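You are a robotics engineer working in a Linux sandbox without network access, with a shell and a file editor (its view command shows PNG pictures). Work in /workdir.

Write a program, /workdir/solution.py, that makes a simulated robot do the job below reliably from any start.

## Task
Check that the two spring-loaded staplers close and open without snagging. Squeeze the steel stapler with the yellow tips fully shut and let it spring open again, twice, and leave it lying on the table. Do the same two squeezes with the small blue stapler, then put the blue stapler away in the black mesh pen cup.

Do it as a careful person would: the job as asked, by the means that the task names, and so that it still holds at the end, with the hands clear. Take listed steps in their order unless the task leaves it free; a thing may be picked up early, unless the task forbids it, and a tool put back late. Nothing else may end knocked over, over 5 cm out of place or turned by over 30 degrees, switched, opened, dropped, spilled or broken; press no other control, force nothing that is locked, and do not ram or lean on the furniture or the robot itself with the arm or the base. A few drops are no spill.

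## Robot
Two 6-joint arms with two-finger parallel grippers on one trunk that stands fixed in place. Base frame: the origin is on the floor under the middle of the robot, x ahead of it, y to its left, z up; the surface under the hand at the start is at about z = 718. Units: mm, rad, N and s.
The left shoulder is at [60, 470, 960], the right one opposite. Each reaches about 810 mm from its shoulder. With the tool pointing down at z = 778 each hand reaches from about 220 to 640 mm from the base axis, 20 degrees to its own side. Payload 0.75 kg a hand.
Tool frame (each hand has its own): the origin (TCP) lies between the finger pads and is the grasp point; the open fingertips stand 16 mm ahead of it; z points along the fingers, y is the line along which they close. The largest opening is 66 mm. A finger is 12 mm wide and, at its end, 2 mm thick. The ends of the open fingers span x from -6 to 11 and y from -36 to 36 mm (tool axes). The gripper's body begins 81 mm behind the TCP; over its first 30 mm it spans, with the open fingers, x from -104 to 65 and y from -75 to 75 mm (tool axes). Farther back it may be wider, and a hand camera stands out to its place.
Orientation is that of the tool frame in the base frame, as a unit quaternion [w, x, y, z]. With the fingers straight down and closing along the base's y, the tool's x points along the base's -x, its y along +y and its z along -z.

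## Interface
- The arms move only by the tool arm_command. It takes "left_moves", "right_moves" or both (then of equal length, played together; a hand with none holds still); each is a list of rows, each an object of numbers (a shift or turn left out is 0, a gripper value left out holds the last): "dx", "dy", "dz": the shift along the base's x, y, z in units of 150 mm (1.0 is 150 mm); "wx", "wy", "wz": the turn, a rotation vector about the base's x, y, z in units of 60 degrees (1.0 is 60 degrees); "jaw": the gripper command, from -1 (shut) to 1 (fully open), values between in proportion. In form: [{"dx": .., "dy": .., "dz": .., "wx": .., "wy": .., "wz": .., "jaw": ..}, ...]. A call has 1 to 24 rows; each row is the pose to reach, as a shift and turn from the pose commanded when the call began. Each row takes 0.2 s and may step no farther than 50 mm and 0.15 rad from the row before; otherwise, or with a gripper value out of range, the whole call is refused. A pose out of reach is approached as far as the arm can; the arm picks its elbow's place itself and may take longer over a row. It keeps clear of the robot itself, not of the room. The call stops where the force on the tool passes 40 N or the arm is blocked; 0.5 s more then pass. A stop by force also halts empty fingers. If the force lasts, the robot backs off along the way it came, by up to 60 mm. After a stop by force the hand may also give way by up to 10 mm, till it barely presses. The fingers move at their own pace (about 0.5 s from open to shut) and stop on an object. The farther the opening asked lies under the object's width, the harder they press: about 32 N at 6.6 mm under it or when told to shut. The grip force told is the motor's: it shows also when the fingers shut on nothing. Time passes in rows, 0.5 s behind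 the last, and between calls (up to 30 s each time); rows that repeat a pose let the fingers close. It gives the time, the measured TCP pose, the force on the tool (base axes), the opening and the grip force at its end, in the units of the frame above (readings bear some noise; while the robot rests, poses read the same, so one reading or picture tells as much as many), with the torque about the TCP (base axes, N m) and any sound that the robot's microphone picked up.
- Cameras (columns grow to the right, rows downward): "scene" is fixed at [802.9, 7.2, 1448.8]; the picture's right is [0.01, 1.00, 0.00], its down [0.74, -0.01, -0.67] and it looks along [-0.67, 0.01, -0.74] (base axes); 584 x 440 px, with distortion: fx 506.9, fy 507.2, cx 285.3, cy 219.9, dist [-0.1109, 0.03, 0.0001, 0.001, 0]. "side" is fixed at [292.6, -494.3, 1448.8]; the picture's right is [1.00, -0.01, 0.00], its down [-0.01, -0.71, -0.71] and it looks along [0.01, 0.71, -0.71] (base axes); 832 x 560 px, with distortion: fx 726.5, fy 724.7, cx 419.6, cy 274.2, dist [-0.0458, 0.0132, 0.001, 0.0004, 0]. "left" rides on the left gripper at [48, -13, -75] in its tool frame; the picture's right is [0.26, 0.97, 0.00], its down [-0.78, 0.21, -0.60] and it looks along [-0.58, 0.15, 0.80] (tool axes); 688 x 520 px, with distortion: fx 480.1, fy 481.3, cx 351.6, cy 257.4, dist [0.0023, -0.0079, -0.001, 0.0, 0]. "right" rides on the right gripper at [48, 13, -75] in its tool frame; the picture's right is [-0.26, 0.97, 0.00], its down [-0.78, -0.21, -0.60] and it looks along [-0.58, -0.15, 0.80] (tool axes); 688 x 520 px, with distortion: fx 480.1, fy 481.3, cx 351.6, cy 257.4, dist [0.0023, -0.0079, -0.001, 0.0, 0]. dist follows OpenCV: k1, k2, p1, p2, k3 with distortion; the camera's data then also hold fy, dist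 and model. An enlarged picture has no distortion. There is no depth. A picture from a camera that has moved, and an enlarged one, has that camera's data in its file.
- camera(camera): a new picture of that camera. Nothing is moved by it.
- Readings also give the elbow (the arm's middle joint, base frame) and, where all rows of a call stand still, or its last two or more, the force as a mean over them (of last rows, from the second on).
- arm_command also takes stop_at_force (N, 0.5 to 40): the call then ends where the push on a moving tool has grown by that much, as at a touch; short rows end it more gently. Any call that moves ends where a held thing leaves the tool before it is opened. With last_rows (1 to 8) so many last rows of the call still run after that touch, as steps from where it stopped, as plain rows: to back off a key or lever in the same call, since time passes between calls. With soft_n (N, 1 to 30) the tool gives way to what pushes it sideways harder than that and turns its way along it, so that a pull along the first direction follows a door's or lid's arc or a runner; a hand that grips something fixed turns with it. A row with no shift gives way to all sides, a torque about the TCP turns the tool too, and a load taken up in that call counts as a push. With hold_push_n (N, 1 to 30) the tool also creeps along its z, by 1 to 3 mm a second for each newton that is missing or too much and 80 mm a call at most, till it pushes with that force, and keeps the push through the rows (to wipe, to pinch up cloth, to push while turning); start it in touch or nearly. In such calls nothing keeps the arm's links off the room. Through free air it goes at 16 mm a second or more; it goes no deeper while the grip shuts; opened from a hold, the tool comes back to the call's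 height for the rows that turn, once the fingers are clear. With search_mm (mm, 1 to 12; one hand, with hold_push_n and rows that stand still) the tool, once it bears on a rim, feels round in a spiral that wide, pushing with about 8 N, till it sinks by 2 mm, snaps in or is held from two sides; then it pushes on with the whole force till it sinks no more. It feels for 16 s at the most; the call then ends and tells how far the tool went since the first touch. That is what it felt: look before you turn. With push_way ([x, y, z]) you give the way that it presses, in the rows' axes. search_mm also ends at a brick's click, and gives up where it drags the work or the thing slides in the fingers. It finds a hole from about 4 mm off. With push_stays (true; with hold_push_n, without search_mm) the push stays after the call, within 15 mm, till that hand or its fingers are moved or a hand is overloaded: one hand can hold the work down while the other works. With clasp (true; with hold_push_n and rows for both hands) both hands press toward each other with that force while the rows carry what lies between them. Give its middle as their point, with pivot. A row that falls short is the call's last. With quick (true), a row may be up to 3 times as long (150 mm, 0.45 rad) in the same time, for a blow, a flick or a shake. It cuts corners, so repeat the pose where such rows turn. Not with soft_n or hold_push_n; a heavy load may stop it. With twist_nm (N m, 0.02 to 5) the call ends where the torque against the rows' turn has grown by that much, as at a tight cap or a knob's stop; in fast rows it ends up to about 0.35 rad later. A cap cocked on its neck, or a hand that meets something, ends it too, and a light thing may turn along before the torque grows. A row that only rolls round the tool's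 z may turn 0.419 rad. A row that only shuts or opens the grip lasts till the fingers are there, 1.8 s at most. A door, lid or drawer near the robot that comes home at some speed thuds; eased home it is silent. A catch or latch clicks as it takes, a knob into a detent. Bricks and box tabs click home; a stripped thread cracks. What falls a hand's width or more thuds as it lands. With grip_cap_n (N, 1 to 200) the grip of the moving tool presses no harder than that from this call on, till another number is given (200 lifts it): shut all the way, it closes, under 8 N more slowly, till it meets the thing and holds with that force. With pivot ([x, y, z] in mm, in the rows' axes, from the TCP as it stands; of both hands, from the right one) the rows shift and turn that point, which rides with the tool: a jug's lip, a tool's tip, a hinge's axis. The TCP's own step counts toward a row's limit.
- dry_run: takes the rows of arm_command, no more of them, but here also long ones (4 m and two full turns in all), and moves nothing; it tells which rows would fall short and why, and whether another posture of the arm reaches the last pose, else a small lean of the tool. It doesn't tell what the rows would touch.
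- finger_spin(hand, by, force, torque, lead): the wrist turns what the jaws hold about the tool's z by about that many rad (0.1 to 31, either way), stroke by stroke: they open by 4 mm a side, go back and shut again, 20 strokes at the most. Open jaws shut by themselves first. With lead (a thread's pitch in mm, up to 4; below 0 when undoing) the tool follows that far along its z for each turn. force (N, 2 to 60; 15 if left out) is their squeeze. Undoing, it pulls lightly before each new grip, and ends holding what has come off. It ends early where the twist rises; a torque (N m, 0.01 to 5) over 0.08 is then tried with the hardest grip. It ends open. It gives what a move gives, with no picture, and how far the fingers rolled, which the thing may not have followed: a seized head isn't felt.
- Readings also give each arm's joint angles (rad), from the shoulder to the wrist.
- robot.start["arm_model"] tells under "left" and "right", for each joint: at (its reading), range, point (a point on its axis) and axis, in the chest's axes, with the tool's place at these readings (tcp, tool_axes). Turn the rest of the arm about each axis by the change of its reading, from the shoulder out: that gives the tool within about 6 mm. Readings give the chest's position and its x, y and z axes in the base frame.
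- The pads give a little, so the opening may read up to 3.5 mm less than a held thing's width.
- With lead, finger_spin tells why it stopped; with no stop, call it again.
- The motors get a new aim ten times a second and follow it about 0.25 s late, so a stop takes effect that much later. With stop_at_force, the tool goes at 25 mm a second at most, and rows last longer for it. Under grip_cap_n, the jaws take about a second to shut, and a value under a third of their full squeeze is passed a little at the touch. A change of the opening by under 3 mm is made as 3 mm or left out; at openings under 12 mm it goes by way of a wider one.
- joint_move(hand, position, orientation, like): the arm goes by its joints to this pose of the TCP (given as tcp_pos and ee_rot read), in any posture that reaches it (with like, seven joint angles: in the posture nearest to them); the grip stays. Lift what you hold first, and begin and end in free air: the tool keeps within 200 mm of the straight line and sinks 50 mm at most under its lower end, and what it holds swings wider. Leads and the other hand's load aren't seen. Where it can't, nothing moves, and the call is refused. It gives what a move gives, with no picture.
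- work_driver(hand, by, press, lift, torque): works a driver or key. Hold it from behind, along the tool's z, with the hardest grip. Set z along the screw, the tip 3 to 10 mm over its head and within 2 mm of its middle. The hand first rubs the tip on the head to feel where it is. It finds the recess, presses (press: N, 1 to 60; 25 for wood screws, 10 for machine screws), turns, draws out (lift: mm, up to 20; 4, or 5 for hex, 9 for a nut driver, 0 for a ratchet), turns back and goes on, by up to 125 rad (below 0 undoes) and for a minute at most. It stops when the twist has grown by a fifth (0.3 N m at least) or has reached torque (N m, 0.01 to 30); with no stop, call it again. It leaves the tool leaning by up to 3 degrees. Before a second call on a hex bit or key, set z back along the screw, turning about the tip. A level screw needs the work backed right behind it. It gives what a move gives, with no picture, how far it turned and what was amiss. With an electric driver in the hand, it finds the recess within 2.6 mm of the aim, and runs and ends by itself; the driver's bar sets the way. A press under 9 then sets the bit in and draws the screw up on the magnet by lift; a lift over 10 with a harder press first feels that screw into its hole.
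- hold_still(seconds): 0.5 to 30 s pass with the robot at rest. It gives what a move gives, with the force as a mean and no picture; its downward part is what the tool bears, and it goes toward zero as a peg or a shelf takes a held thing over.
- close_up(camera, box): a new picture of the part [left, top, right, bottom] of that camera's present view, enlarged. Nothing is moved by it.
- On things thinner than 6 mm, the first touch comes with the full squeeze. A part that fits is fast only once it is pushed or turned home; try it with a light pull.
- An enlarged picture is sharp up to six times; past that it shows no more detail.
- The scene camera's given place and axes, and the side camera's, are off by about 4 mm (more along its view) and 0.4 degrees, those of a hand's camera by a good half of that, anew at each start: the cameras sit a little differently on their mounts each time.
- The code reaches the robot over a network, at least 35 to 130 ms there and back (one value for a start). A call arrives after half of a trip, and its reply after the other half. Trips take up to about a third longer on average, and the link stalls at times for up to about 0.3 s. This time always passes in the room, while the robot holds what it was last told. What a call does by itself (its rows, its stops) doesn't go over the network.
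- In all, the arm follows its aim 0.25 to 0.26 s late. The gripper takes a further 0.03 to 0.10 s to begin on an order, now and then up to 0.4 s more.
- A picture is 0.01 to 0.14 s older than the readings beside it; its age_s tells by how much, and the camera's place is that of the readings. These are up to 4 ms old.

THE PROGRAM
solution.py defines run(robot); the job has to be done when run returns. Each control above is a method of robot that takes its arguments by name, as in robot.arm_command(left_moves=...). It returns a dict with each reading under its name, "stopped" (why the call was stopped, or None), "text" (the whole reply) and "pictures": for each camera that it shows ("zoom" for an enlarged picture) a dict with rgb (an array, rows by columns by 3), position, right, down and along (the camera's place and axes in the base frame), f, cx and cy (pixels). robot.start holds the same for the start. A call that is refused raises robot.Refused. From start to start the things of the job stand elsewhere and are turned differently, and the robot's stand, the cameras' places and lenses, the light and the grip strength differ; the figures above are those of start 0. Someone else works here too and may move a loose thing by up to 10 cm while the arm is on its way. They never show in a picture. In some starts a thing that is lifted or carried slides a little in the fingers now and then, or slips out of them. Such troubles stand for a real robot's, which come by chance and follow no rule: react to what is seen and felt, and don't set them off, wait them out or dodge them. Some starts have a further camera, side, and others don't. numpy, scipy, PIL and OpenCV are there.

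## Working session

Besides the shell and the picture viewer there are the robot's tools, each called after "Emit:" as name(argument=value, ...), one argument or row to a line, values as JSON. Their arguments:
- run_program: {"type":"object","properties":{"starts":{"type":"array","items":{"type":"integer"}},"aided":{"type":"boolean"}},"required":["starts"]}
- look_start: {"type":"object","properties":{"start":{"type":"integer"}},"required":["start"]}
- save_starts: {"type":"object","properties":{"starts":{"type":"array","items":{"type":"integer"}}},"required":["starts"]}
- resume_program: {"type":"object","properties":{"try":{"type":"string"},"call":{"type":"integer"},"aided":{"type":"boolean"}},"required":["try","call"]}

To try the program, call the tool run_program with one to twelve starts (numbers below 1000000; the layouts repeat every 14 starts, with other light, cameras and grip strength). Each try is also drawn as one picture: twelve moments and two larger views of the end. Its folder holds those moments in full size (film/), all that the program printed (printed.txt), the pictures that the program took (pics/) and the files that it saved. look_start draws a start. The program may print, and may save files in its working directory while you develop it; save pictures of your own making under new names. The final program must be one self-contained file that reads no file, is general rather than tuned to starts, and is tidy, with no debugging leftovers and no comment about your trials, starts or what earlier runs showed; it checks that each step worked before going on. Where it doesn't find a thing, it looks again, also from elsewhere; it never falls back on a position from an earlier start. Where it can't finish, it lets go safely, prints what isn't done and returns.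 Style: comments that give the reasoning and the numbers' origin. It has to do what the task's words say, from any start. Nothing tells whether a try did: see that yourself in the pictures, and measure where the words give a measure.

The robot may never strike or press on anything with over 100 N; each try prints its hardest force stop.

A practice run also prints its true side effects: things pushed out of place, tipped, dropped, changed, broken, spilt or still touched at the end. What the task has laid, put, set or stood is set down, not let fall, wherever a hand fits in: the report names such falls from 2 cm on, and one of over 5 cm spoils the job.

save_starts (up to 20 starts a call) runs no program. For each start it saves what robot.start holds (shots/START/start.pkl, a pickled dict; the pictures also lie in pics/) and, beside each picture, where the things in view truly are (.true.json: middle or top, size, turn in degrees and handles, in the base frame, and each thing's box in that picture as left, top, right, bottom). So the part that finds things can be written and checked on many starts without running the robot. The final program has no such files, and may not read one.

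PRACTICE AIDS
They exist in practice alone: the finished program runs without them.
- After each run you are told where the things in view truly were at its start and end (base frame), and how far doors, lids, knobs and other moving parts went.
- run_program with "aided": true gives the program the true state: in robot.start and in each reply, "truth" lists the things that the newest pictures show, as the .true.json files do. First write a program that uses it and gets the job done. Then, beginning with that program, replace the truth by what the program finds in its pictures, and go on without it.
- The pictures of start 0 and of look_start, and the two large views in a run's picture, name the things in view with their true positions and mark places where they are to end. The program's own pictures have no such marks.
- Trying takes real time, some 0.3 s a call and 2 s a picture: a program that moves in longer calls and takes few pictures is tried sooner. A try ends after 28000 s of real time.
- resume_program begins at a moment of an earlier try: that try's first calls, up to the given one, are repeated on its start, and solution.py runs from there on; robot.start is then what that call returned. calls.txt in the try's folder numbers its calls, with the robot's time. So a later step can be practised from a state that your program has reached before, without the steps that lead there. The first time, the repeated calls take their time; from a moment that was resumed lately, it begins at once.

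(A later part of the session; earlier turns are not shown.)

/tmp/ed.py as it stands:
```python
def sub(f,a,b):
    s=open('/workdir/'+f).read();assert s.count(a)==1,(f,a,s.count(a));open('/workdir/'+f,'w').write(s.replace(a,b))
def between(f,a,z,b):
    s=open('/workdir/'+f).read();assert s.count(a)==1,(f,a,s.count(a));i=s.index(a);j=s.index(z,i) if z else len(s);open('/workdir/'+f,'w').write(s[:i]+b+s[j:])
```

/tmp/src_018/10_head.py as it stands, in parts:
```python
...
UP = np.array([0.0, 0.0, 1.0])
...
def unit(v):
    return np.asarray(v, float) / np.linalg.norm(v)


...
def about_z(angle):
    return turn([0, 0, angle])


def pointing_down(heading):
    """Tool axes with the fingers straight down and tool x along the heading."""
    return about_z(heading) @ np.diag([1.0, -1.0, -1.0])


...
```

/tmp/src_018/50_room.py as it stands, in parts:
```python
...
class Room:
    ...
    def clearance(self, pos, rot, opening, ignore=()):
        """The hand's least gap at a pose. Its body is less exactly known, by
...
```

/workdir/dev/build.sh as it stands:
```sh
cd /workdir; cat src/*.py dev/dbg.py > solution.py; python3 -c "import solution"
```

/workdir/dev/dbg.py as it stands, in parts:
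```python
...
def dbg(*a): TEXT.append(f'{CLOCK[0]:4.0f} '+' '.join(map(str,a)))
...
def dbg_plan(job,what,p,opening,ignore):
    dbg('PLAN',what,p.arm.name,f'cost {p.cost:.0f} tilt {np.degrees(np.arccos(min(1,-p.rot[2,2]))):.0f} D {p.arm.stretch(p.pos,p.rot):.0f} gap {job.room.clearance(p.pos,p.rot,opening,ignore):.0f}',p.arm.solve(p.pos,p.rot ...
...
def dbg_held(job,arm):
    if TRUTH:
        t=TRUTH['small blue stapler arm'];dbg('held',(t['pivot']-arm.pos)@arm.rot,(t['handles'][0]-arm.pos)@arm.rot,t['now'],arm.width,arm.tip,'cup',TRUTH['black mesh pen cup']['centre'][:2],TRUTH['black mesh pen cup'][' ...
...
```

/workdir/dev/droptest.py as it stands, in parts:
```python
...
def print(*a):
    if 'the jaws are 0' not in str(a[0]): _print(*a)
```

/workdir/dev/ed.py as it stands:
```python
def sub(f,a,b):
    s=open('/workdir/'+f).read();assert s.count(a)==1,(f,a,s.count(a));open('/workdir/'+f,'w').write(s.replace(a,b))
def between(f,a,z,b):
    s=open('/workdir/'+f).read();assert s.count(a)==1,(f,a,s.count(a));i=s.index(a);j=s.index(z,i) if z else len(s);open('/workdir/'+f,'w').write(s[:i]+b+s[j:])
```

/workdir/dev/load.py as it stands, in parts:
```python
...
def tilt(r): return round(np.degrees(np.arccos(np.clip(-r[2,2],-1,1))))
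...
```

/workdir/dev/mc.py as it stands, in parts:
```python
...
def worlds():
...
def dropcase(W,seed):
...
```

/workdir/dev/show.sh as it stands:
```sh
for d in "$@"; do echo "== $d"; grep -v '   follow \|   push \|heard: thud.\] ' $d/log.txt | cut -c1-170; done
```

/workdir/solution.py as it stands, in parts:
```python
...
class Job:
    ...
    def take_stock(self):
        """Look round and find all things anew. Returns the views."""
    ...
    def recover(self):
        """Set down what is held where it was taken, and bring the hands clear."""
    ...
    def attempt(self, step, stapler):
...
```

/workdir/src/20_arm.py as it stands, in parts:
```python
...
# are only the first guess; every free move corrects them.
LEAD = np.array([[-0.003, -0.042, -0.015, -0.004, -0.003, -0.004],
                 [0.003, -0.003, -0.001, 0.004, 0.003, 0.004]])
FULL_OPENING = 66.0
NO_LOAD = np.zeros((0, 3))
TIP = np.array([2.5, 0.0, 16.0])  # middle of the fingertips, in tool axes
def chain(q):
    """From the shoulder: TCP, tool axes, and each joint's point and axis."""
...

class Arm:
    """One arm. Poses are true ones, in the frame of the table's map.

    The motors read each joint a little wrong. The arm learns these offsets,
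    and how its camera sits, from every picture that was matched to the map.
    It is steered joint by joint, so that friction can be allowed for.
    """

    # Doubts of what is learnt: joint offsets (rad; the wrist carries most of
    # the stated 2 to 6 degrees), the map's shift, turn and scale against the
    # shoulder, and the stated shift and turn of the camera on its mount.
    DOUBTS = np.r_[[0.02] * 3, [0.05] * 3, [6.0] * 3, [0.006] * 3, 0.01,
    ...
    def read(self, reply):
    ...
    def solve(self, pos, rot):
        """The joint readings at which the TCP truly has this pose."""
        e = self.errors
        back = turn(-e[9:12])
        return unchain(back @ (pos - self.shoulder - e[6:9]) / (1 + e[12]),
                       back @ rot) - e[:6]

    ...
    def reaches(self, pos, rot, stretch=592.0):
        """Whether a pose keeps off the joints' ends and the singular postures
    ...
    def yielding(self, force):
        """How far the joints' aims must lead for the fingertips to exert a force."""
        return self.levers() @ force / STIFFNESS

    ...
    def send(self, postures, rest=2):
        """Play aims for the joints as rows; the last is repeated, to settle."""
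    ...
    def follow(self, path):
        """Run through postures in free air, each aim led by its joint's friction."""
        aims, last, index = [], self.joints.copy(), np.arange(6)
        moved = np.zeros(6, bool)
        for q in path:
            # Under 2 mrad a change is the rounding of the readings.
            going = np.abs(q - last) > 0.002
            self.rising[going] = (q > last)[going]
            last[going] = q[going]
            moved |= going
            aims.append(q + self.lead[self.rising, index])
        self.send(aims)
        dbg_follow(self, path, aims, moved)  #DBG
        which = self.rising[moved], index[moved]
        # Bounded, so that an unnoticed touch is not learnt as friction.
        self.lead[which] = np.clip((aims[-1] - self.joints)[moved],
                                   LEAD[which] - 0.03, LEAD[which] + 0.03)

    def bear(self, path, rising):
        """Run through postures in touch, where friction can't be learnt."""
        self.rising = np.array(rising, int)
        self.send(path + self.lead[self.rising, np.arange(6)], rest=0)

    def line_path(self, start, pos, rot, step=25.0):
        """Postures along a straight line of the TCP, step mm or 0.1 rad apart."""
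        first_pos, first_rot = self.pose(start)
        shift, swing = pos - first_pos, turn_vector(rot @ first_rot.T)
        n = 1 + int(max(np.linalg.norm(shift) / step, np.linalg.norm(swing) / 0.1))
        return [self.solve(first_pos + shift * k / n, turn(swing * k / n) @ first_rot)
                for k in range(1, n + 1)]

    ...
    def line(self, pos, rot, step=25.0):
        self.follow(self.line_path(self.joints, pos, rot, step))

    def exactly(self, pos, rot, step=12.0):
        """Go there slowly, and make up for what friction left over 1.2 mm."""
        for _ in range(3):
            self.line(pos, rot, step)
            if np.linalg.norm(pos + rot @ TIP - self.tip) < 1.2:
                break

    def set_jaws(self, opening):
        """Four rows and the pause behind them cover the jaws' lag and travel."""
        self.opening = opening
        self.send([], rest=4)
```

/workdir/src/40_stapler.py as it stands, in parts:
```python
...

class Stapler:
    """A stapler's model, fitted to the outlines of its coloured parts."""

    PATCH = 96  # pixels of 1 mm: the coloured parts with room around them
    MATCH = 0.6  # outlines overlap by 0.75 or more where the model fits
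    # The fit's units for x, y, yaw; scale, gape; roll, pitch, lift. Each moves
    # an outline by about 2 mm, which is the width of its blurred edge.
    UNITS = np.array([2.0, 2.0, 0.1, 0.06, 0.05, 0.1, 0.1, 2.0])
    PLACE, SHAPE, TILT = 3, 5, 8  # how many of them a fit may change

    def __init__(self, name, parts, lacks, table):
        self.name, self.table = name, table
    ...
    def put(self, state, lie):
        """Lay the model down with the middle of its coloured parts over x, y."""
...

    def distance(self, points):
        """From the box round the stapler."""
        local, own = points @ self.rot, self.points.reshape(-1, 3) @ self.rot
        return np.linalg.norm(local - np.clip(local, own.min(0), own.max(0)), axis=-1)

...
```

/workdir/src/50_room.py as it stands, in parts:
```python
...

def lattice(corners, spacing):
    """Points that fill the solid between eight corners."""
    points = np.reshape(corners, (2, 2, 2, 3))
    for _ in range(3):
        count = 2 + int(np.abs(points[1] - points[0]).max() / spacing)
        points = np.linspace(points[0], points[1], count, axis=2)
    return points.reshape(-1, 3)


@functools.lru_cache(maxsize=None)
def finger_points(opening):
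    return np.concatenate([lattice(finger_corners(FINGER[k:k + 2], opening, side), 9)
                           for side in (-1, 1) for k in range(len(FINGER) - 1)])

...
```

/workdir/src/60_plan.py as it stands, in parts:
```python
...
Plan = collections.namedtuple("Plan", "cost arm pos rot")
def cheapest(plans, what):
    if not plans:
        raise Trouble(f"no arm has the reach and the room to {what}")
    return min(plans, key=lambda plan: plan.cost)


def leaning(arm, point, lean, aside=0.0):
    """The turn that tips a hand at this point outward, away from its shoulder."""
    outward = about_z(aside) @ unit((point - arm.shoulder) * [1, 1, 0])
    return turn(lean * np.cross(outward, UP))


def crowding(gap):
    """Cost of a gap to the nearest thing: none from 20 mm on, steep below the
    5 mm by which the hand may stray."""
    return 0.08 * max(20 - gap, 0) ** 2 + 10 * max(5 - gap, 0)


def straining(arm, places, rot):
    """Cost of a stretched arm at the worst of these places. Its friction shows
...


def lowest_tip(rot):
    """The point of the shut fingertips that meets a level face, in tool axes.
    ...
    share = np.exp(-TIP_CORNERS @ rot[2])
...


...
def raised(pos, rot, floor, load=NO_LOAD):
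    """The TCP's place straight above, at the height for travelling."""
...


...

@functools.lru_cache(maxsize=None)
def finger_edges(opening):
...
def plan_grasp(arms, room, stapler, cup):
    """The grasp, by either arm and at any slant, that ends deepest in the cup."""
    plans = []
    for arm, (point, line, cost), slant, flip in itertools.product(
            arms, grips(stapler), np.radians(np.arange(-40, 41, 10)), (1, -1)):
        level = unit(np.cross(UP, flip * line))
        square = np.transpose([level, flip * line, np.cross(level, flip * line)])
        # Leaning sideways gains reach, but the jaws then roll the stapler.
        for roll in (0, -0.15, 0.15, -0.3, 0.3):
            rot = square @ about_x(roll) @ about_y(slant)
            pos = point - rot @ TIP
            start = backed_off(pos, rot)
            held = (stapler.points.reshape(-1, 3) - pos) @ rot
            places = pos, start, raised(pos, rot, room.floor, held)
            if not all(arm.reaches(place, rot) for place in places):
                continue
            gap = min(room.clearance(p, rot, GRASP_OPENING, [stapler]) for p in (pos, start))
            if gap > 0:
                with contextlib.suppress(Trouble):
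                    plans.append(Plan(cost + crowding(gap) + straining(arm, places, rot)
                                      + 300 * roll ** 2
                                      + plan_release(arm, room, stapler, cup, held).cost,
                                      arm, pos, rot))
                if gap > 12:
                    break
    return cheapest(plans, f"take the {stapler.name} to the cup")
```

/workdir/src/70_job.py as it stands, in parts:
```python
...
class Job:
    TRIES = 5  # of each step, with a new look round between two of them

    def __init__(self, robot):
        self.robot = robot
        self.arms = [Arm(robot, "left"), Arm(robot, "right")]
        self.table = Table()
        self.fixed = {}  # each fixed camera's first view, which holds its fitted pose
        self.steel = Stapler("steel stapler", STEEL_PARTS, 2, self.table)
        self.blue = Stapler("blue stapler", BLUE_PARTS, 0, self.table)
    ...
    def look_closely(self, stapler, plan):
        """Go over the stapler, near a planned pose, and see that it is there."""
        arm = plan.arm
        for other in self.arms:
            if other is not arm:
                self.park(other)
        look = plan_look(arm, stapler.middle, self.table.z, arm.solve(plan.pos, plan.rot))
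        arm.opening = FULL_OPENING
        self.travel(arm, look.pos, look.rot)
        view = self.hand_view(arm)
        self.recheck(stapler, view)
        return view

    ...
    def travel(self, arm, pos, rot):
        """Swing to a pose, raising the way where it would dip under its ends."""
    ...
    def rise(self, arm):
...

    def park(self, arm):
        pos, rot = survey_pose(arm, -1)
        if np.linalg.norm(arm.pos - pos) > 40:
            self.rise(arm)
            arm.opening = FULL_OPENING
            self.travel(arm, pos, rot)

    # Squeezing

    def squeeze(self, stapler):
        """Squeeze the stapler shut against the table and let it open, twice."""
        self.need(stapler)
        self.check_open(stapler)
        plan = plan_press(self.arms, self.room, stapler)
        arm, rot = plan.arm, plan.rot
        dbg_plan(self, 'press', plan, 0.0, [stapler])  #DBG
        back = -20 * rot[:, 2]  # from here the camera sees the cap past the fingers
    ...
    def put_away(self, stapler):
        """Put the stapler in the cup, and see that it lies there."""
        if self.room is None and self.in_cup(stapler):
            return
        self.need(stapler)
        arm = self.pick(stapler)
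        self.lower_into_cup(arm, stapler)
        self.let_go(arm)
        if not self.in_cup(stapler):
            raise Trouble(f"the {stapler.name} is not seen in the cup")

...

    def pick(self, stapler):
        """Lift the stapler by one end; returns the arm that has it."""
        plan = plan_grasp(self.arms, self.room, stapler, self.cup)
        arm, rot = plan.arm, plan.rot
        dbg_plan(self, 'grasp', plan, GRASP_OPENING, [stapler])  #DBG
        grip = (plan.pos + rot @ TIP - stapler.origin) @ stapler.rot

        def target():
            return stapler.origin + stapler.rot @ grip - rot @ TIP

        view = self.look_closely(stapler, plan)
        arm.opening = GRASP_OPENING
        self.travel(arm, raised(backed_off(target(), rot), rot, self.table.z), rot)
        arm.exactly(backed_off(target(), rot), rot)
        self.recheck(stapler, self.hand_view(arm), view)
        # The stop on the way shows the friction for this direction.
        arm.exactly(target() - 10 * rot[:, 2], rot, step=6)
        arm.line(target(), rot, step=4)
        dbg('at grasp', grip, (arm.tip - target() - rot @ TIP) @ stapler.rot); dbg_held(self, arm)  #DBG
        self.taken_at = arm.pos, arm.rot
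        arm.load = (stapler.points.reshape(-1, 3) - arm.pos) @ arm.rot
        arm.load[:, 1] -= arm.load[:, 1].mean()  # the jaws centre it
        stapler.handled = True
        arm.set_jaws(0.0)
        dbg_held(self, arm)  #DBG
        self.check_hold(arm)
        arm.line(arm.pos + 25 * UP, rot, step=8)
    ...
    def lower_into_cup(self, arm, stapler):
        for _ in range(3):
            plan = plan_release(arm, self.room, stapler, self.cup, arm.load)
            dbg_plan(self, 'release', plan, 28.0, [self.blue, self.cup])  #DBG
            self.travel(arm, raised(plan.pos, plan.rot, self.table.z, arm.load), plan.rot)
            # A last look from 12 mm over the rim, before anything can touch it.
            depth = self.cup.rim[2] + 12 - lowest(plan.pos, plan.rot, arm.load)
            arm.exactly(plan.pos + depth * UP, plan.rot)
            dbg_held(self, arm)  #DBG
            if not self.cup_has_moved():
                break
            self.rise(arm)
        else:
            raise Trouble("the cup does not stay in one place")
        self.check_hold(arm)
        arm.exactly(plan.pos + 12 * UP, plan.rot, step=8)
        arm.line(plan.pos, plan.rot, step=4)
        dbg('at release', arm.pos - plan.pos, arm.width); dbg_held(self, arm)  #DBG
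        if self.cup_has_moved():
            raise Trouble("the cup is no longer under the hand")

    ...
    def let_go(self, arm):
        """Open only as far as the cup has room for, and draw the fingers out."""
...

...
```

```bash
cd /workdir && cat > dev/mc3.py <<'E'
__name__='x'
exec(open('/workdir/dev/mc.py').read())
W=worlds()
for seed in map(int,sys.argv[1:]):
    s,(arms,room,st,bl,c,_)=dropcase(W,seed);o=[]
    for k in (4,5,6):
        spot=bl.points[k].mean(0);spot[2]=bl.points[...,2].max()
        res=[[-99,0,0,0]]
        for arm,lean,aside,twist in itertools.product(arms,np.radians([0,15,30,45]),np.arange(8)*np.pi/4,np.arange(8)*np.pi/4):
            rot=leaning(arm,spot,lean,aside)@pointing_down(twist);pos=spot-rot@lowest_tip(rot)
            if all(arm.reaches(p,rot) for p in (pos,raised(pos,rot,room.floor))):
                res.append([min(15,room.clearance(pos,rot,0.,[bl]))-lean,np.degrees(lean),np.degrees(aside),arm.side])
        R=np.array(res);o.append(R[R[:,0].argmax()])
    print(seed,'s',s,'lie',bl.lie,bl.middle[:2],*o)
E
export OMP_NUM_THREADS=1 OPENBLAS_NUM_THREADS=1; python3 dev/mc3.py 9 26 44 51 57 58 64 74 81 96 98 99 112 115 125 132 138 149 180 183 186 198
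```

```text
9 s 9 lie 3 [348.2  82.3] [  8.6  45.  315.   -1. ] [ 12.4  45.  315.   -1. ] [15.  0.  0.  1.]
26 s 9 lie 1 [362.8 155.5] [ 9.5 45.  90.   1. ] [ 0.2 45.  45.   1. ] [14.7 15.   0.   1. ]
44 s 10 lie 0 [604.  -84.6] [14.5 30.   0.  -1. ] [14.5 30.   0.  -1. ] [14.5 30.   0.  -1. ]
51 s 0 lie 4 [403.1 -43. ] [ 12.9  30.  270.   -1. ] [  9.  45. 315.  -1.] [  7.4  45.  270.   -1. ]
57 s 6 lie 2 [558.5   1.9] [ 6.6 45.   0.  -1. ] [14.5 30.   0.  -1. ] [14.5 30.   0.   1. ]
58 s 7 lie 1 [ 200.8 -208.5] [ 12.  45. 135.  -1.] [ 11.8  45.  135.   -1. ] [ 14.5  30.  135.   -1. ]
64 s 13 lie 4 [521.2 112.5] [15.  0.  0.  1.] [14.7 15.   0.   1. ] [14.7 15.   0.   1. ]
74 s 6 lie 3 [498.7 -92.4] [14.7 15.   0.  -1. ] [14.7 15.   0.  -1. ] [15.  0.  0. -1.]
81 s 13 lie 1 [472.8  75.1] [14.7 15.   0.   1. ] [15.  0.  0.  1.] [15.  0.  0.  1.]
96 s 11 lie 2 [ 189.8 -114.6] [13.9 45.  90.  -1. ] [14.5 30.  90.  -1. ] [14.5 30.  90.  -1. ]
98 s 13 lie 4 [524.3  61.9] [14.7 15.   0.   1. ] [14.7 15.   0.   1. ] [14.7 15.   0.   1. ]
99 s 16 lie 1 [ 367.8 -228.8] [ 13.9  30.  270.   -1. ] [ 14.7  15.  225.   -1. ] [15.  0.  0. -1.]
112 s 10 lie 1 [523.6 -10.3] [14.5 30.  45.   1. ] [14.5 30.   0.  -1. ] [14.7 15.   0.  -1. ]
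115 s 13 lie 2 [550.8  31.2] [14.5 30.   0.   1. ] [14.5 30.   0.   1. ] [14.5 30.   0.   1. ]
125 s 6 lie 3 [ 437.9 -141.5] [15.  0.  0. -1.] [15.  0.  0. -1.] [15.  0.  0. -1.]
132 s 13 lie 0 [552.7  57. ] [14.7 15.   0.   1. ] [14.7 15.   0.   1. ] [14.5 30.   0.   1. ]
138 s 2 lie 2 [ 336.8 -238.2] [  8.9  30.  180.   -1. ] [15.  0.  0. -1.] [14.7 15.  45.  -1. ]
149 s 13 lie 0 [541.9  12.4] [14.5 30.   0.   1. ] [14.5 30.   0.   1. ] [14.5 30.   0.   1. ]
180 s 10 lie 2 [ 575.5 -138.9] [ 14.5  30.  315.   -1. ] [ 14.2  45.  315.   -1. ] [ 3.5 30.   0.  -1. ]
183 s 13 lie 4 [599.1  -9.6] [ 9.3 45.   0.   1. ] [14.2 45.   0.   1. ] [14.2 45.   0.   1. ]
186 s 19 lie 4 [184.5 -93.9] [  9.3  30.  135.   -1. ] [  9.7  30.  135.   -1. ] [ 10.1  30.  135.   -1. ]
198 s 11 lie 2 [200.9 -98.8] [13.2 45.  90.  -1. ] [ 14.5  30.  270.    1. ] [14.5 30.  90.  -1. ]
```

```bash
cd /workdir && cat > /tmp/e.py <<'E'
exec(open('dev/ed.py').read())
f='src/60_plan.py'
sub(f,'''    return cheapest(plans, f"take the {stapler.name} to the cup")
''','''    return cheapest(plans, f"take the {stapler.name} to the cup")


def way_out(room, stapler, cup):
    """The level shift, a stapler's length, that leads it clear of other things
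    and toward the near middle of the table, where the arms reach best."""
    handy = np.array([340.0, cup.rim[1] / 2])

    def cost(shift):
        gaps = [room.distance(stapler.solid() + part * shift, [stapler]).min()
                for part in (0.25, 0.5, 0.75, 1)]
        # Round its new place the open fingers need twice the usual gap.
        return (sum(map(crowding, gaps)) + 3 * crowding(gaps[-1] / 2)
                + np.linalg.norm((stapler.middle + shift)[:2] - handy))

    return min((60 * about_z(way)[:, 0] for way in np.arange(16) * np.pi / 8), key=cost)


def plan_drag(arms, room, stapler, shift):
    """The pose with shut fingers on top of the stapler, to draw it along."""
    solid, spots, plans = stapler.solid(), [], []
    for middle in stapler.points[-3:].mean(1):  # of cheeks, cover and cap
        top = solid[np.linalg.norm((solid - middle)[:, :2], axis=1) < 4, 2].max()
        # The open cap stands 14 mm over the cheeks; a lower spot is in the gape.
        if top > solid[:, 2].max() - 16:
            spots.append(np.r_[middle[:2], top])
    for arm, spot, lean, aside, heading in itertools.product(
            arms, spots, np.radians([10, 25, 40]), *[np.arange(8) * np.pi / 4] * 2):
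        rot = leaning(arm, spot, lean, aside) @ pointing_down(heading)
        pos = spot - rot @ lowest_tip(rot)
        places = [pos, pos + shift / 2, pos + shift]
        ends = places[::2] + [raised(place, rot, room.floor) for place in places[::2]]
        if all(arm.reaches(place, rot) for place in ends):
            gap = min(room.clearance(place, rot, 0.0, [stapler]) for place in places)
            # Drawn by its leading end the stapler trails straight, and the
            # arm is stiffest along its own plane.
            across = np.cross(unit((spot - arm.shoulder) * [1, 1, 0]), UP)
            cost = (crowding(gap) + straining(arm, ends, rot) + 20 * lean ** 2
                    + 60 * (rot[:, 2] @ across) ** 2 + 15 * (unit(shift) @ across) ** 2
                    - 0.3 * (spot - stapler.middle) @ unit(shift))
            if gap > 0:
                plans.append(Plan(cost, arm, pos, rot))
    return cheapest(plans, f"draw the {stapler.name} into the open")
''')
f='src/40_stapler.py'
sub(f,'''

class Stapler:
''','''

def lattice(corners, spacing):
    """Points that fill the solid between eight corners."""
    points = np.reshape(corners, (2, 2, 2, 3))
    for _ in range(3):
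        count = 2 + int(np.abs(points[1] - points[0]).max() / spacing)
        points = np.linspace(points[0], points[1], count, axis=2)
    return points.reshape(-1, 3)


class Stapler:
''')
sub(f,'''    def distance(self, points):
''','''    def solid(self):
        """Points 3 mm apart that fill the stapler."""
        return np.concatenate([lattice(box[::3], 3) for box in self.points])

    def distance(self, points):
''')
between('src/50_room.py','def lattice(','@functools','')
f='src/20_arm.py'
between(f,'    def exactly(','    def set_jaws','''    def exactly(self, pos, rot, step=12.0, within=1.2):
        """Go there slowly, and make up for what friction left over so many mm."""
        for _ in range(3):
            self.line(pos, rot, step)
            if np.linalg.norm(pos + rot @ TIP - self.tip) < within:
                break

''')
f='src/70_job.py'
sub(f,'''        for other in self.arms:
            if other is not arm:
                self.park(other)
''','''        self.make_way(arm)
''')
sub(f,'''    # Squeezing
''','''    def make_way(self, arm):
        for other in self.arms:
            if other is not arm:
                self.park(other)

    # Squeezing
''')
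sub(f,'''        arm = self.pick(stapler)
        self.lower_into_cup(arm, stapler)
        self.let_go(arm)
''','''        try:
            plan = plan_grasp(self.arms, self.room, stapler, self.cup)
        except Trouble:
            self.drag(stapler)
            raise
        self.pick(stapler, plan)
        self.lower_into_cup(plan.arm, stapler)
        self.let_go(plan.arm)
''')
sub(f,'''    def pick(self, stapler):
        """Lift the stapler by one end; returns the arm that has it."""
        plan = plan_grasp(self.arms, self.room, stapler, self.cup)
''','''    def drag(self, stapler):
        """Draw the stapler out of a place where no grasp gets at it. Shut
        fingers on its top need less room and reach than open ones round it."""
        shift = way_out(self.room, stapler, self.cup)
        _, arm, pos, rot = plan_drag(self.arms, self.room, stapler, shift)
        dbg_plan(self, f'drag {shift}', Plan(_, arm, pos, rot), 0.0, [stapler])  #DBG
        self.make_way(arm)
        arm.opening = 0.0
        self.travel(arm, raised(pos, rot, self.table.z), rot)
        arm.exactly(pos + 20 * UP, rot, within=3)
        arm.exactly(pos + 5 * UP, rot, step=5, within=2)
        stapler.handled = True
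        # 4 N outweigh the doubt of the height and are still easy to pull against.
        touching = arm.solve(pos, rot)
        arm.bear([touching + arm.yielding(-4 * UP)], touching > arm.joints)
        dbg('on top', arm.pos - pos, arm.force); dbg_held(self, arm)  #DBG
        path = arm.line_path(touching, pos + shift, rot, step=6)
        arm.bear(path + arm.yielding(1.5 * unit(shift) - 4 * UP), path[-1] > touching)
        dbg('dragged', arm.pos - pos, arm.force); dbg_held(self, arm)  #DBG
        arm.line(arm.pos + 30 * UP, rot, step=8)

    def pick(self, stapler, plan):
        """Lift the stapler by one end."""
''')
sub(f,'''        self.rise(arm)
        return arm
''','''        self.rise(arm)
''')
sub(f,'''        arm.line(target(), rot, step=4)
''','''        arm.exactly(target(), rot, step=4, within=3)
''')
sub(f,'''        arm.line(plan.pos, plan.rot, step=4)
''','''        arm.exactly(plan.pos, plan.rot, step=4, within=4)
''')
sub(f,'TRIES = 5 ','TRIES = 10 ')
E
python3 /tmp/e.py && cat dev/droptest.py && cat > dev/mc4.py <<'E'
__name__='x'
exec(open('/workdir/dev/mc.py').read())
W=worlds()
for seed in map(int,sys.argv[1:]):
    s,(arms,room,st,bl,c,_)=dropcase(W,seed);print(seed,'s',s,'lie',bl.lie,bl.middle[:2],end=' ')
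    for k in range(4):
        try:
            t=time.time();sh=way_out(room,bl,c);p=plan_drag(arms,room,bl,sh);print('|',sh[:2].round(),p.arm.name[0],'t',tilt(p.rot),'c',round(p.cost),f'{time.time()-t:.1f}s',end=' ')
        except Trouble as e: print(e,end='');break
        bl.put(bl.state+np.pad(sh[:2],(0,6)),bl.lie)
        try: print('GRASP',round(plan_grasp(arms,room,bl,c).cost),end='');break
        except Trouble: pass
    print()
E
export OMP_NUM_THREADS=1 OPENBLAS_NUM_THREADS=1; python3 dev/mc4.py 9 26 44 51 57 58 64 74 81 96 98 99 112 115 125 132 138 149 180 183 186 198
```

```text
_pick=Job.pick
def pick(self,stapler):
    arm=_pick(self,stapler)
    self.n=getattr(self,'n',0)+1
    if self.n<=4:
        rng=np.random.default_rng()
        p=np.r_[0.5*arm.pos[:2]+0.5*np.array([400,-20])+rng.normal(0,25,2),arm.pos[2]]
        if np.linalg.norm((p-self.cup.rim)[:2])>70 and arm.reaches(p,arm.rot,575): arm.line(p,arm.rot)
        arm.set_jaws(arm.width+rng.uniform(4,12));arm.set_jaws(0.0);self.check_hold(arm)
    return arm
Job.pick=pick;Job.TRIES=9
def _jr(self):
    self.take_stock();print(self.attempt(self.put_away,self.blue),self.n)
Job.run=_jr
_ds=dbg_stock
def dbg_stock(job,things):
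    _ds(job,things);t=TRUTH.get('small blue stapler');a=TRUTH.get('small blue stapler arm');b=job.blue
    if t: dbg('TRUE',job.blue in things,'lie',b.lie,b.dbg[1][0][0],b.dbg[1][-1][0],np.degrees(b.state[5:7]),round(b.state[7],1),'tilt',t['tilt'],t['centre'],'err',b.point([0,0,10.5])-t['centre'],'axis',round(np.degrees(np.arccos(np.clip(-b.rot[:,1]@unit(a['axis']),-1,1)))))
_print=print
def print(*a):
    if 'the jaws are 0' not in str(a[0]): _print(*a)
9 s 9 lie 3 [348.2  82.3] | [-23. -55.] r t 25 c 14 0.7s GRASP 47
26 s 9 lie 1 [362.8 155.5] | [-42. -42.] l t 25 c 28 0.6s GRASP 62
44 s 10 lie 0 [604.  -84.6] | [-60.   0.] r t 25 c 26 0.2s GRASP 92
51 s 0 lie 4 [403.1 -43. ] | [-55.  23.] l t 25 c 22 0.7s GRASP 62
57 s 6 lie 2 [558.5   1.9] | [-60.   0.] r t 25 c 39 0.1s GRASP 160
58 s 7 lie 1 [ 200.8 -208.5] | [42. 42.] r t 25 c 15 0.6s GRASP 122
64 s 13 lie 4 [521.2 112.5] | [-42. -42.] l t 25 c 18 0.3s GRASP 118
74 s 6 lie 3 [498.7 -92.4] | [-42.  42.] r t 10 c 14 0.4s GRASP 110
81 s 13 lie 1 [472.8  75.1] | [-42. -42.] l t 10 c 17 0.4s GRASP 137
96 s 11 lie 2 [ 189.8 -114.6] | [55. 23.] r t 25 c 15 0.8s GRASP 74
98 s 13 lie 4 [524.3  61.9] | [-55. -23.] l t 25 c 15 0.3s GRASP 167
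99 s 16 lie 1 [ 367.8 -228.8] | [-23.  55.] r t 10 c 9 0.6s GRASP 83
112 s 10 lie 1 [523.6 -10.3] | [-60.   0.] r t 25 c 13 0.2s GRASP 73
115 s 13 lie 2 [550.8  31.2] | [-55. -23.] l t 25 c 38 0.1s GRASP 180
125 s 6 lie 3 [ 437.9 -141.5] | [-23.  55.] r t 10 c 12 0.5s GRASP 95
132 s 13 lie 0 [552.7  57. ] | [-55. -23.] l t 25 c 18 0.2s GRASP 136
138 s 2 lie 2 [ 336.8 -238.2] | [23. 55.] r t 10 c 1 0.7s GRASP 51
149 s 13 lie 0 [541.9  12.4] | [-60.   0.] l t 25 c 19 0.2s GRASP 74
180 s 10 lie 2 [ 575.5 -138.9] | [-55.  23.] r t 25 c 22 0.3s GRASP 126
183 s 13 lie 4 [599.1  -9.6] | [-60.   0.] l t 40 c 22 0.2s | [-60.   0.] l t 40 c 22 0.2s GRASP 124
186 s 19 lie 4 [184.5 -93.9] | [55. 23.] r t 25 c 30 0.9s GRASP 66
198 s 11 lie 2 [200.9 -98.8] | [55. 23.] r t 25 c 11 0.9s GRASP 108
```

```bash
cd /workdir && tail -3 runs/026_start1/calls.txt | cut -c1-200; cat > dev/resumetest.py <<'E'

def _jr(self):
    self.blue.handled=True;print(self.attempt(self.put_away,self.blue))
Job.run=_jr
E
sh dev/build.sh && cat dev/resumetest.py >> solution.py
```

```text
263 444.2 s camera
264 444.6 s camera
265 444.7 s camera
```

Emit:
resume_program(
  try="026_start1",
  call=265,
  aided=true,
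)

```text
start 1: the program ran to its end; ended at 671 s after 117 calls; force stops 0; side effects: none; picture: runs/027_start1/film.png
truly, at the start (base frame, mm): steel stapler arm middle [431.0, 138.0, 736.0], turned to -0.0 degrees (shut 0.0, open 13.0); small blue stapler arm middle [533.0, -109.0, 732.0], turned to -0.0 degrees (shut 0.0, open 13.0); small blue stapler middle [533.0, -109.0, 722.0], turned -146.0 degrees; black mesh pen cup middle [629.0, -66.0, 758.0], turned 15.0 degrees; steel stapler middle [431.0, 138.0, 722.0], turned -85.0 degrees; white fluted cup middle [526.0, 260.0, 750.0], turned -85.0 degrees; tiny off-white bottle cap middle [710.0, 145.0, 754.0], turned -85.0 degrees
truly, at the end (base frame, mm): steel stapler arm middle [434.0, 136.0, 736.0], turned to -0.0 degrees (shut 0.0, open 13.0); small blue stapler arm middle [632.0, -64.0, 736.0], turned to -0.0 degrees (shut 0.0, open 13.0); small blue stapler middle [631.0, -64.0, 726.0], turned 167.0 degrees; black mesh pen cup middle [630.0, -69.0, 758.0], turned 17.0 degrees; white fluted cup middle [526.0, 260.0, 750.0], turned -85.0 degrees; steel stapler middle [434.0, 136.0, 722.0], turned -85.0 degrees; teaspoon middle [562.0, -489.0, 719.0], turned -79.0 degrees; kettle base middle [639.0, -312.0, 726.0], turned -85.0 degrees; small purple bottle cap middle [644.0, -151.0, 775.0], turned -85.0 degrees; small purple bottle middle [644.0, -151.0, 745.0], turned -85.0 degrees
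truly, parts that move: steel stapler arm turns from 0 (shut) to 13 (open) degrees: -0 at the start, -0 to 13 on the way, -0 at the end; small blue stapler arm turns from 0 (shut) to 13 (open) degrees: -0 at the start, -0 to 13 on the way, -0 at the end
Trouble: no arm has the reach and the room to take the blue stapler to the cup.
True
```

```bash
cd /workdir && sh dev/show.sh runs/027_start1
```

```text
== runs/027_start1
 489 linked 10 11 713.3
 489 steel stapler True [430.8 134.7 713.3] [-85.1  12.1] 0.974 0 (7, [(0.76, -85, 0), (0.76, 274, 0), (0.76, 274, 0), (0.76, 275, 0)])
 489 blue stapler True [ 589.2 -120.9  723.4] [173.3  11.6] 0.958 1 (7, [(0.8, 173, 1), (0.8, 173, 1), (0.77, 162, 2), (0.77, 162, 2), (0.57, 338, 0), (0.56, 163, 0), (0.
 489 cup 0.6 [625.  -66.  804.1] 0.9500000000000001
 489 in cup? [-21.  -46.  -75.7] 7
 489 PLAN drag [-55.4 -23.    0. ] right cost 14 tilt 25 D 549 gap 11 [ 0.   0.6 -1.7]
 517 on top [-1.6 -0.6 -0.7] [-6.3 -5.1  7.9]
 517 held [ 41.7 -10.9  35.1] [ 0.8 -2.7 28.4] -0.0 0.0 [577.3 -95.  732.3] cup [629.0, -66.0] 0
 520 dragged [-57.7 -22.8  -0.9] [18.  11.2 -1.1]
 520 held [43.3 -7.4 33.1] [ 1.7 -3.7 28.6] -0.0 0.0 [ 521.1 -117.2  732.1] cup [629.0, -66.0] 0
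 522 TROUBLE no arm has the reach and the room to take the blue stapler to the cup
 572 steel stapler True [432.7 134.9 713.3] [271.7  12.1] 0.973 0 (7, [(0.77, 272, 0), (0.77, 274, 0), (0.77, 274, 0), (0.77, 274, 0)])
 572 blue stapler True [ 530.1 -144.6  723.4] [166.3  11.6] 0.96 1 (7, [(0.87, 166, 1), (0.87, 166, 1), (0.81, 155, 2), (0.81, 155, 2), (0.56, 329, 0), (0.56, 159, 0), (0
 572 cup 0.68 [625.  -66.  804.1] 0.9500000000000001
 572 in cup? [-77.  -70.  -75.7] 9
 572 PLAN grasp right cost 100 tilt 17 D 547 gap 22 [0.3 0.9 0.6]
 583 recheck 0.9 [ 0.4 -0.3 -0. ] [ 0.4 12.9] (174, 140, 0.22) [ 0.2 -0.1  0. ]
 589 recheck 0.89 [-0.4  0.3 -0. ] [ 0.4 12.2]  [0. 0. 0.]
 595 at grasp [-17.1  -0.   10.6] [ 0.4 -0.3 -0.8]
 595 held [-7.7  4.3 18.4] [31.5 20.6 23.7] -0.0 41.8 [ 549.  -139.2  723.1] cup [629.0, -66.0] 0
 596 held [-3.7  3.6 15.3] [36.2 16.9 13.2] 1.1 21.7 [ 550.2 -137.6  724.2] cup [629.0, -66.0] 0
 598 held [-4.3  3.7 14.7] [35.8 16.3 13.9] 1.1 21.7 [ 544.6 -141.5  730.9] cup [629.0, -66.0] 0
 600 PLAN release right cost 64 tilt 44 D 558 gap 43 [0.  0.4 0. ]
 607 held [-2.8  1.1 16.8] [37.1 13.3 15.6] 1.2 21.6 [635.1 -57.4 856.9] cup [629.0, -66.0] 0
 607 cup True 0.5 [ 0. -1.  0.]
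 614 at release [0.9 0.2 0.8] 21.6
 614 held [-3.1  1.1 16.8] [36.8 13.4 15.9] 1.2 21.6 [635.9 -58.6 797.7] cup [626.0, -66.0] 0
 614 cup True 0.44 [-3.  1.  0.]
 617 held [ 43.5 -18.5  70.6] [49.5 10.4 41.1] -0.0 30.6 [636.3 -59.  797.7] cup [630.0, -69.0] 0
 620 held [ 69.6 -16.7  99.6] [75.8 12.  70. ] -0.0 30.6 [636.1 -61.  836.7] cup [630.0, -69.0] 0
 670 steel stapler True [431.6 135.  713.3] [273.7  12. ] 0.975 0 (7, [(0.77, 274, 0), (0.77, 273, 0), (0.77, 274, 0), (0.77, 274, 0)])
 670 blue stapler True [627.2 -63.5 718. ] [167.   14.4] 0.945 0 (7, [(0.78, 167, 3), (0.77, 168, 3), (0.69, 168, 0), (0.69, 168, 0), (0.68, 163, 0), (0.56, -12, 3), (0.8
 670 cup 0.6 [626.  -69.  804.1] 0.9500000000000001
 670 in cup? [-10.    5.  -55.7] 8
```

```bash
cd /workdir && cat > dev/leads.py <<'E'
import sys,re,numpy as np,collections
np.set_printoptions(precision=1,suppress=True,linewidth=200)
D=collections.defaultdict(list)
for d in sys.argv[1:]:
    for l in open(d+'/log.txt'):
        m=re.search(r'follow (\w) (\d+) (\d+) \[(.*?)\] (\S+) \[(.*?)\]',l)
        if m and int(m[2])>=3:
            L=np.array(m[6].split(),float)
            for j in range(6):
                if m[5][j]!='.': D[j,m[5][j],d,m[1]].append((int(m[3]),L[j]))
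for j in range(6):
  for s in '-+':
    G=[np.array(v) for k,v in D.items() if k[:2]==(j,s) and len(v)>3]
    o=[]
    for p in (0,.5,1,1.5,2):
        R=[]
        for A in G:
            w=(A[:,0]/520)**p;R+=list(A[:,1]-w*(w@A[:,1])/(w@w))
        o.append(np.sqrt(np.mean(np.square(R))))
    print(j,s,np.array(o),'means',np.percentile([A[:,1].mean() for A in G],[0,25,50,75,100]))
E
python3 dev/leads.py runs/025* runs/026* runs/027*
```

```text
0 - [2.  1.9 1.9 2.  2. ] means [-6.3 -2.9 -2.4 -2.1 -1.6]
0 + [2.1 2.1 2.1 2.1 2.1] means [1.6 2.1 2.9 3.9 6.8]
1 - [10.4  7.7  5.7  5.5  6.7] means [-49.1 -39.2 -37.2 -35.3 -33. ]
1 + [4.2 4.1 4.  4.  4. ] means [-18.9  -6.2  -5.5  -4.7  -2.9]
2 - [5.4 5.4 5.5 5.6 5.7] means [-16.9 -14.5 -13.4 -11.4  -5.5]
2 + [3.8 3.8 3.7 3.7 3.7] means [-0.6  1.4  2.2  2.9  9.6]
3 - [4.4 4.3 4.3 4.3 4.3] means [-5.3 -2.9 -2.1 -1.5  3.8]
3 + [4.3 4.3 4.3 4.4 4.4] means [-7.8  1.7  2.1  2.6  5. ]
4 - [4.3 4.4 4.5 4.5 4.6] means [-8.  -5.  -4.3 -3.9 -2.6]
4 + [4.2 4.2 4.2 4.3 4.3] means [-4.3  2.5  3.3  3.9  5.6]
5 - [4.5 4.5 4.5 4.6 4.6] means [-12.1  -4.6  -3.6  -2.7   0.6]
5 + [3.9 4.  4.  4.  4.1] means [2.1 3.  3.5 4.2 6.8]
```

```bash
cd /workdir && cat > /tmp/e.py <<'E'
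exec(open('dev/ed.py').read())
f='src/20_arm.py'
sub(f,'''LEAD = np.array([[-0.003, -0.042, -0.015, -0.004, -0.003, -0.004],
                 [0.003, -0.003, -0.001, 0.004, 0.003, 0.004]])
''','''LEAD = np.array([[-0.003, -0.047, -0.013, -0.003, -0.004, -0.004],
                 [0.003, -0.006, 0.002, 0.003, 0.003, 0.004]])
''')
sub(f,'''

class Arm:
''','''

def burden(q):
    """Factors for the leads at a posture: the shoulder bears the more the
    farther out the wrist is, which in work is about 500 mm."""
    wrist = chain(q)[2][3]
    return np.array([1, np.linalg.norm(wrist[:2]) / 500, 1, 1, 1, 1])


class Arm:
''')
sub(f,'aims.append(q + self.lead[self.rising, index])','aims.append(q + burden(q) * self.lead[self.rising, index])')
sub(f,'''np.clip((aims[-1] - self.joints)[moved],''','''np.clip(((aims[-1] - self.joints) / burden(self.joints))[moved],''')
sub(f,'''        self.send(path + self.lead[self.rising, np.arange(6)], rest=0)''','''        self.send(path + burden(self.joints) * self.lead[self.rising, np.arange(6)], rest=0)''')
E
python3 /tmp/e.py && cat > dev/dragtest.py <<'E'

def _jr(self):
    rng=np.random.default_rng();b=self.blue
    self.take_stock()
    for k in range(3):
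        if k:
            plan=plan_grasp(self.arms,self.room,b,self.cup);arm=plan.arm;self.pick(b,plan)
            arm.line(arm.pos-50*UP,arm.rot);arm.set_jaws(arm.width+rng.uniform(3,6));arm.set_jaws(40.);arm.load=NO_LOAD;self.recover();self.take_stock()
        m,lie=b.middle,b.lie
        try: self.drag(b)
        except Trouble as e: print('T',e)
        self.recover();self.take_stock();print('lie',lie,b.lie,'want',SH[0][:2],'got',(b.middle-m)[:2])
Job.run=_jr
SH=[0];_wo=way_out
def way_out(*a):
    SH[0]=_wo(*a);return SH[0]
E
sh dev/build.sh && cat dev/dragtest.py >> solution.py
```

```text
(no output)
```

Emit:
run_program(
  starts=[2,7,11,13],
  aided=true,
)

```text
start 2: the program crashed; ended at 138 s after 63 calls; force stops 0; side effects: none; picture: runs/028_start2/film.png
truly, at the start (base frame, mm): steel stapler arm middle [442.0, 63.0, 742.0], turned to -0.0 degrees (shut 0.0, open 13.0); small blue stapler arm middle [352.0, -209.0, 738.0], turned to -0.0 degrees (shut 0.0, open 13.0); small blue stapler middle [353.0, -209.0, 727.0], turned 26.0 degrees; black mesh pen cup middle [501.0, -122.0, 767.0], turned 100.0 degrees; small purple bottle cap middle [415.0, -242.0, 779.0], turned -97.0 degrees; steel stapler middle [442.0, 63.0, 727.0], turned -97.0 degrees; tiny off-white bottle cap middle [540.0, 35.0, 758.0], turned -97.0 degrees; small purple bottle middle [415.0, -242.0, 749.0], turned -97.0 degrees; tiny off-white bottle middle [540.0, 35.0, 739.0], turned -97.0 degrees; white fluted cup middle [560.0, 164.0, 753.0], turned -97.0 degrees
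truly, at the end (base frame, mm): steel stapler arm middle [442.0, 63.0, 742.0], turned to -0.0 degrees (shut 0.0, open 13.0); small blue stapler arm middle [355.0, -218.0, 727.0], turned to -0.0 degrees (shut 0.0, open 13.0); small blue stapler middle [357.0, -229.0, 727.0], turned 6.0 degrees; black mesh pen cup middle [501.0, -122.0, 767.0], turned 100.0 degrees; small purple bottle cap middle [415.0, -242.0, 779.0], turned -97.0 degrees; small purple bottle middle [415.0, -242.0, 749.0], turned -97.0 degrees; kettle base middle [555.0, -420.0, 729.0], turned -97.0 degrees; white fluted cup middle [560.0, 164.0, 753.0], turned -97.0 degrees; steel stapler middle [442.0, 63.0, 727.0], turned -97.0 degrees; teaspoon middle [443.0, -577.0, 723.0], turned -91.0 degrees; tiny off-white bottle cap middle [540.0, 35.0, 758.0], turned -97.0 degrees; tiny off-white bottle middle [540.0, 35.0, 739.0], turned -97.0 degrees
truly, parts that move: steel stapler arm turns from 0 (shut) to 13 (open) degrees: -0 at the start, -0 to -0 on the way, -0 at the end; small blue stapler arm turns from 0 (shut) to 13 (open) degrees: -0 at the start, -0 to 0.3 on the way, -0 at the end; kettle lid turns from 0 (shut) to 85 (open) degrees: -0 at the start, -0 to -0 on the way, -0 at the end; kettle switch turns from 0 (shut) to 12 (open) degrees: -0 at the start, -0 to -0 on the way, -0 at the end
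lie 0 2 want [ 0. 60.] got [  4.1 -17.1]
Traceback (most recent call last):
  File "solution.py", line 1639, in run
    try: _run(robot)
         ~~~~^^^^^^^
  File "solution.py", line 1592, in run
    Job(robot).run()
    ~~~~~~~~~~~~~~^^
  File "solution.py", line 1649, in _jr
    plan=plan_grasp(self.arms,self.room,b,self.cup);arm=plan.arm;self.pick(b,plan)
  File "solution.py", line 1135, in plan_grasp
    return cheapest(plans, f"take the {stapler.name} to the cup")
  File "solution.py", line 954, in cheapest
    raise Trouble(f"no arm has the reach and the room to {what}")
<run_path>.Trouble: no arm has the reach and the room to take the blue stapler to the cup

start 7: the program ran to its end; ended at 451 s after 215 calls; force stops 0; side effects: none; picture: runs/028_start7/film.png
truly, at the start (base frame, mm): steel stapler arm middle [382.0, 115.0, 750.0], turned to -0.0 degrees (shut 0.0, open 13.0); small blue stapler arm middle [275.0, -166.0, 746.0], turned to -0.0 degrees (shut 0.0, open 13.0); small blue stapler middle [275.0, -167.0, 734.0], turned -26.0 degrees; black mesh pen cup middle [595.0, -69.0, 774.0], turned 131.0 degrees; small purple bottle cap middle [445.0, -187.0, 795.0], turned -86.0 degrees; small purple bottle middle [445.0, -187.0, 761.0], turned -86.0 degrees; steel stapler middle [382.0, 115.0, 734.0], turned -86.0 degrees; tiny off-white bottle cap middle [516.0, 108.0, 772.0], turned -86.0 degrees; tiny off-white bottle middle [516.0, 108.0, 750.0], turned -86.0 degrees; white fluted cup middle [479.0, 236.0, 761.0], turned -86.0 degrees; kettle base middle [582.0, -339.0, 737.0], turned -86.0 degrees
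truly, at the end (base frame, mm): steel stapler arm middle [382.0, 115.0, 750.0], turned to -0.0 degrees (shut 0.0, open 13.0); small blue stapler arm middle [227.0, -85.0, 734.0], turned to -0.0 degrees (shut 0.0, open 13.0); small blue stapler middle [222.0, -94.0, 734.0], turned -33.0 degrees; black mesh pen cup middle [595.0, -69.0, 774.0], turned 131.0 degrees; small purple bottle cap middle [445.0, -187.0, 795.0], turned -86.0 degrees; white fluted cup middle [479.0, 236.0, 761.0], turned -86.0 degrees; small purple bottle middle [445.0, -187.0, 761.0], turned -86.0 degrees; steel stapler middle [382.0, 115.0, 734.0], turned -86.0 degrees; tiny off-white bottle cap middle [516.0, 108.0, 772.0], turned -86.0 degrees; kettle base middle [582.0, -339.0, 737.0], turned -86.0 degrees; teaspoon middle [501.0, -514.0, 731.0], turned -80.0 degrees; tiny off-white bottle middle [516.0, 108.0, 750.0], turned -86.0 degrees
truly, parts that move: steel stapler arm turns from 0 (shut) to 13 (open) degrees: -0 at the start, -0 to -0 on the way, -0 at the end; small blue stapler arm turns from 0 (shut) to 13 (open) degrees: -0 at the start, -0 to -0 on the way, -0 at the end; kettle lid turns from 0 (shut) to 85 (open) degrees: -0 at the start, -0 to -0 on the way, -0 at the end; kettle switch turns from 0 (shut) to 12 (open) degrees: -0 at the start, -0 to -0 on the way, -0 at the end
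lie 0 0 want [23.  55.4] got [17.3 43. ]
lie 2 1 want [42.4 42.4] got [-18.7  88.2]
lie 2 1 want [55.4 23. ] got [2.3 8.3]

start 11: the program ran to its end; ended at 458 s after 220 calls; force stops 0; side effects: none; picture: runs/028_start11/film.png
truly, at the start (base frame, mm): steel stapler arm middle [414.0, 119.0, 739.0], turned to -0.0 degrees (shut 0.0, open 13.0); small blue stapler arm middle [238.0, -105.0, 735.0], turned to -0.0 degrees (shut 0.0, open 13.0); small blue stapler middle [238.0, -105.0, 723.0], turned -169.0 degrees; black mesh pen cup middle [456.0, -17.0, 765.0], turned -92.0 degrees; steel stapler middle [414.0, 119.0, 723.0], turned -95.0 degrees; tiny off-white bottle cap middle [543.0, 92.0, 758.0], turned -95.0 degrees; tiny off-white bottle middle [543.0, 92.0, 737.0], turned -95.0 degrees; white fluted cup middle [529.0, 223.0, 749.0], turned -95.0 degrees; small purple bottle cap middle [427.0, -189.0, 780.0], turned -95.0 degrees; small purple bottle middle [427.0, -189.0, 748.0], turned -95.0 degrees
truly, at the end (base frame, mm): steel stapler arm middle [414.0, 119.0, 739.0], turned to -0.0 degrees (shut 0.0, open 13.0); small blue stapler arm middle [291.0, -131.0, 723.0], turned to -0.0 degrees (shut 0.0, open 13.0); small blue stapler middle [286.0, -142.0, 723.0], turned 160.0 degrees; black mesh pen cup middle [456.0, -17.0, 765.0], turned -92.0 degrees; small purple bottle cap middle [427.0, -189.0, 780.0], turned -95.0 degrees; small purple bottle middle [427.0, -189.0, 748.0], turned -95.0 degrees; white fluted cup middle [529.0, 223.0, 749.0], turned -95.0 degrees; kettle base middle [540.0, -360.0, 726.0], turned -95.0 degrees; steel stapler middle [414.0, 119.0, 723.0], turned -95.0 degrees; teaspoon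 middle [433.0, -521.0, 719.0], turned -89.0 degrees; tiny off-white bottle cap middle [543.0, 92.0, 758.0], turned -95.0 degrees; tiny off-white bottle middle [543.0, 92.0, 737.0], turned -95.0 degrees; sponge middle [473.0, -650.0, 728.0]
truly, parts that move: steel stapler arm turns from 0 (shut) to 13 (open) degrees: -0 at the start, -0 to -0 on the way, -0 at the end; small blue stapler arm turns from 0 (shut) to 13 (open) degrees: -0 at the start, -0 to 0.5 on the way, -0 at the end; kettle lid turns from 0 (shut) to 85 (open) degrees: -0 at the start, -0 to -0 on the way, -0 at the end
lie 0 0 want [42.4 42.4] got [ 39.7 -68.9]
lie 1 1 want [23.  55.4] got [0.6 1.4]
lie 1 1 want [23.  55.4] got [ 2.1 11.6]

start 13: the program ran to its end; ended at 461 s after 221 calls; force stops 0; side effects: none; picture: runs/028_start13/film.png
truly, at the start (base frame, mm): steel stapler arm middle [401.0, 154.0, 738.0], turned to -0.0 degrees (shut 0.0, open 13.0); small blue stapler arm middle [486.0, 36.0, 735.0], turned to -0.0 degrees (shut 0.0, open 13.0); small blue stapler middle [486.0, 36.0, 724.0], turned 34.0 degrees; black mesh pen cup middle [641.0, -53.0, 762.0], turned 66.0 degrees; steel stapler middle [401.0, 154.0, 724.0], turned -90.0 degrees; small purple bottle cap middle [549.0, -152.0, 775.0], turned -90.0 degrees; white fluted cup middle [506.0, 268.0, 751.0], turned -90.0 degrees; small purple bottle middle [549.0, -152.0, 746.0], turned -90.0 degrees; tiny off-white bottle cap middle [639.0, 138.0, 755.0], turned -90.0 degrees; tiny off-white bottle middle [639.0, 138.0, 736.0], turned -90.0 degrees
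truly, at the end (base frame, mm): steel stapler arm middle [401.0, 154.0, 738.0], turned to -0.0 degrees (shut 0.0, open 13.0); small blue stapler arm middle [395.0, 58.0, 724.0], turned to -0.0 degrees (shut 0.0, open 13.0); small blue stapler middle [385.0, 60.0, 724.0], turned 83.0 degrees; black mesh pen cup middle [641.0, -53.0, 762.0], turned 66.0 degrees; white fluted cup middle [506.0, 268.0, 751.0], turned -90.0 degrees; steel stapler middle [401.0, 154.0, 724.0], turned -90.0 degrees; teaspoon middle [479.0, -482.0, 720.0], turned -84.0 degrees; small purple bottle cap middle [549.0, -152.0, 775.0], turned -90.0 degrees; kettle base middle [571.0, -312.0, 727.0], turned -90.0 degrees; small purple bottle middle [549.0, -152.0, 746.0], turned -90.0 degrees; sponge middle [531.0, -607.0, 730.0]; tiny off-white bottle cap middle [639.0, 138.0, 755.0], turned -90.0 degrees
truly, parts that move: steel stapler arm turns from 0 (shut) to 13 (open) degrees: -0 at the start, -0 to -0 on the way, -0 at the end; small blue stapler arm turns from 0 (shut) to 13 (open) degrees: -0 at the start, -0 to -0 on the way, -0 at the end; kettle lid turns from 0 (shut) to 85 (open) degrees: -0 at the start, -0 to -0 on the way, -0 at the end
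lie 0 0 want [-55.4 -23. ] got [-11.9  -7.4]
lie 0 0 want [-55.4 -23. ] got [-8.4 -2.2]
lie 1 1 want [-23.  -55.4] got [-13.3 -25.3]
```

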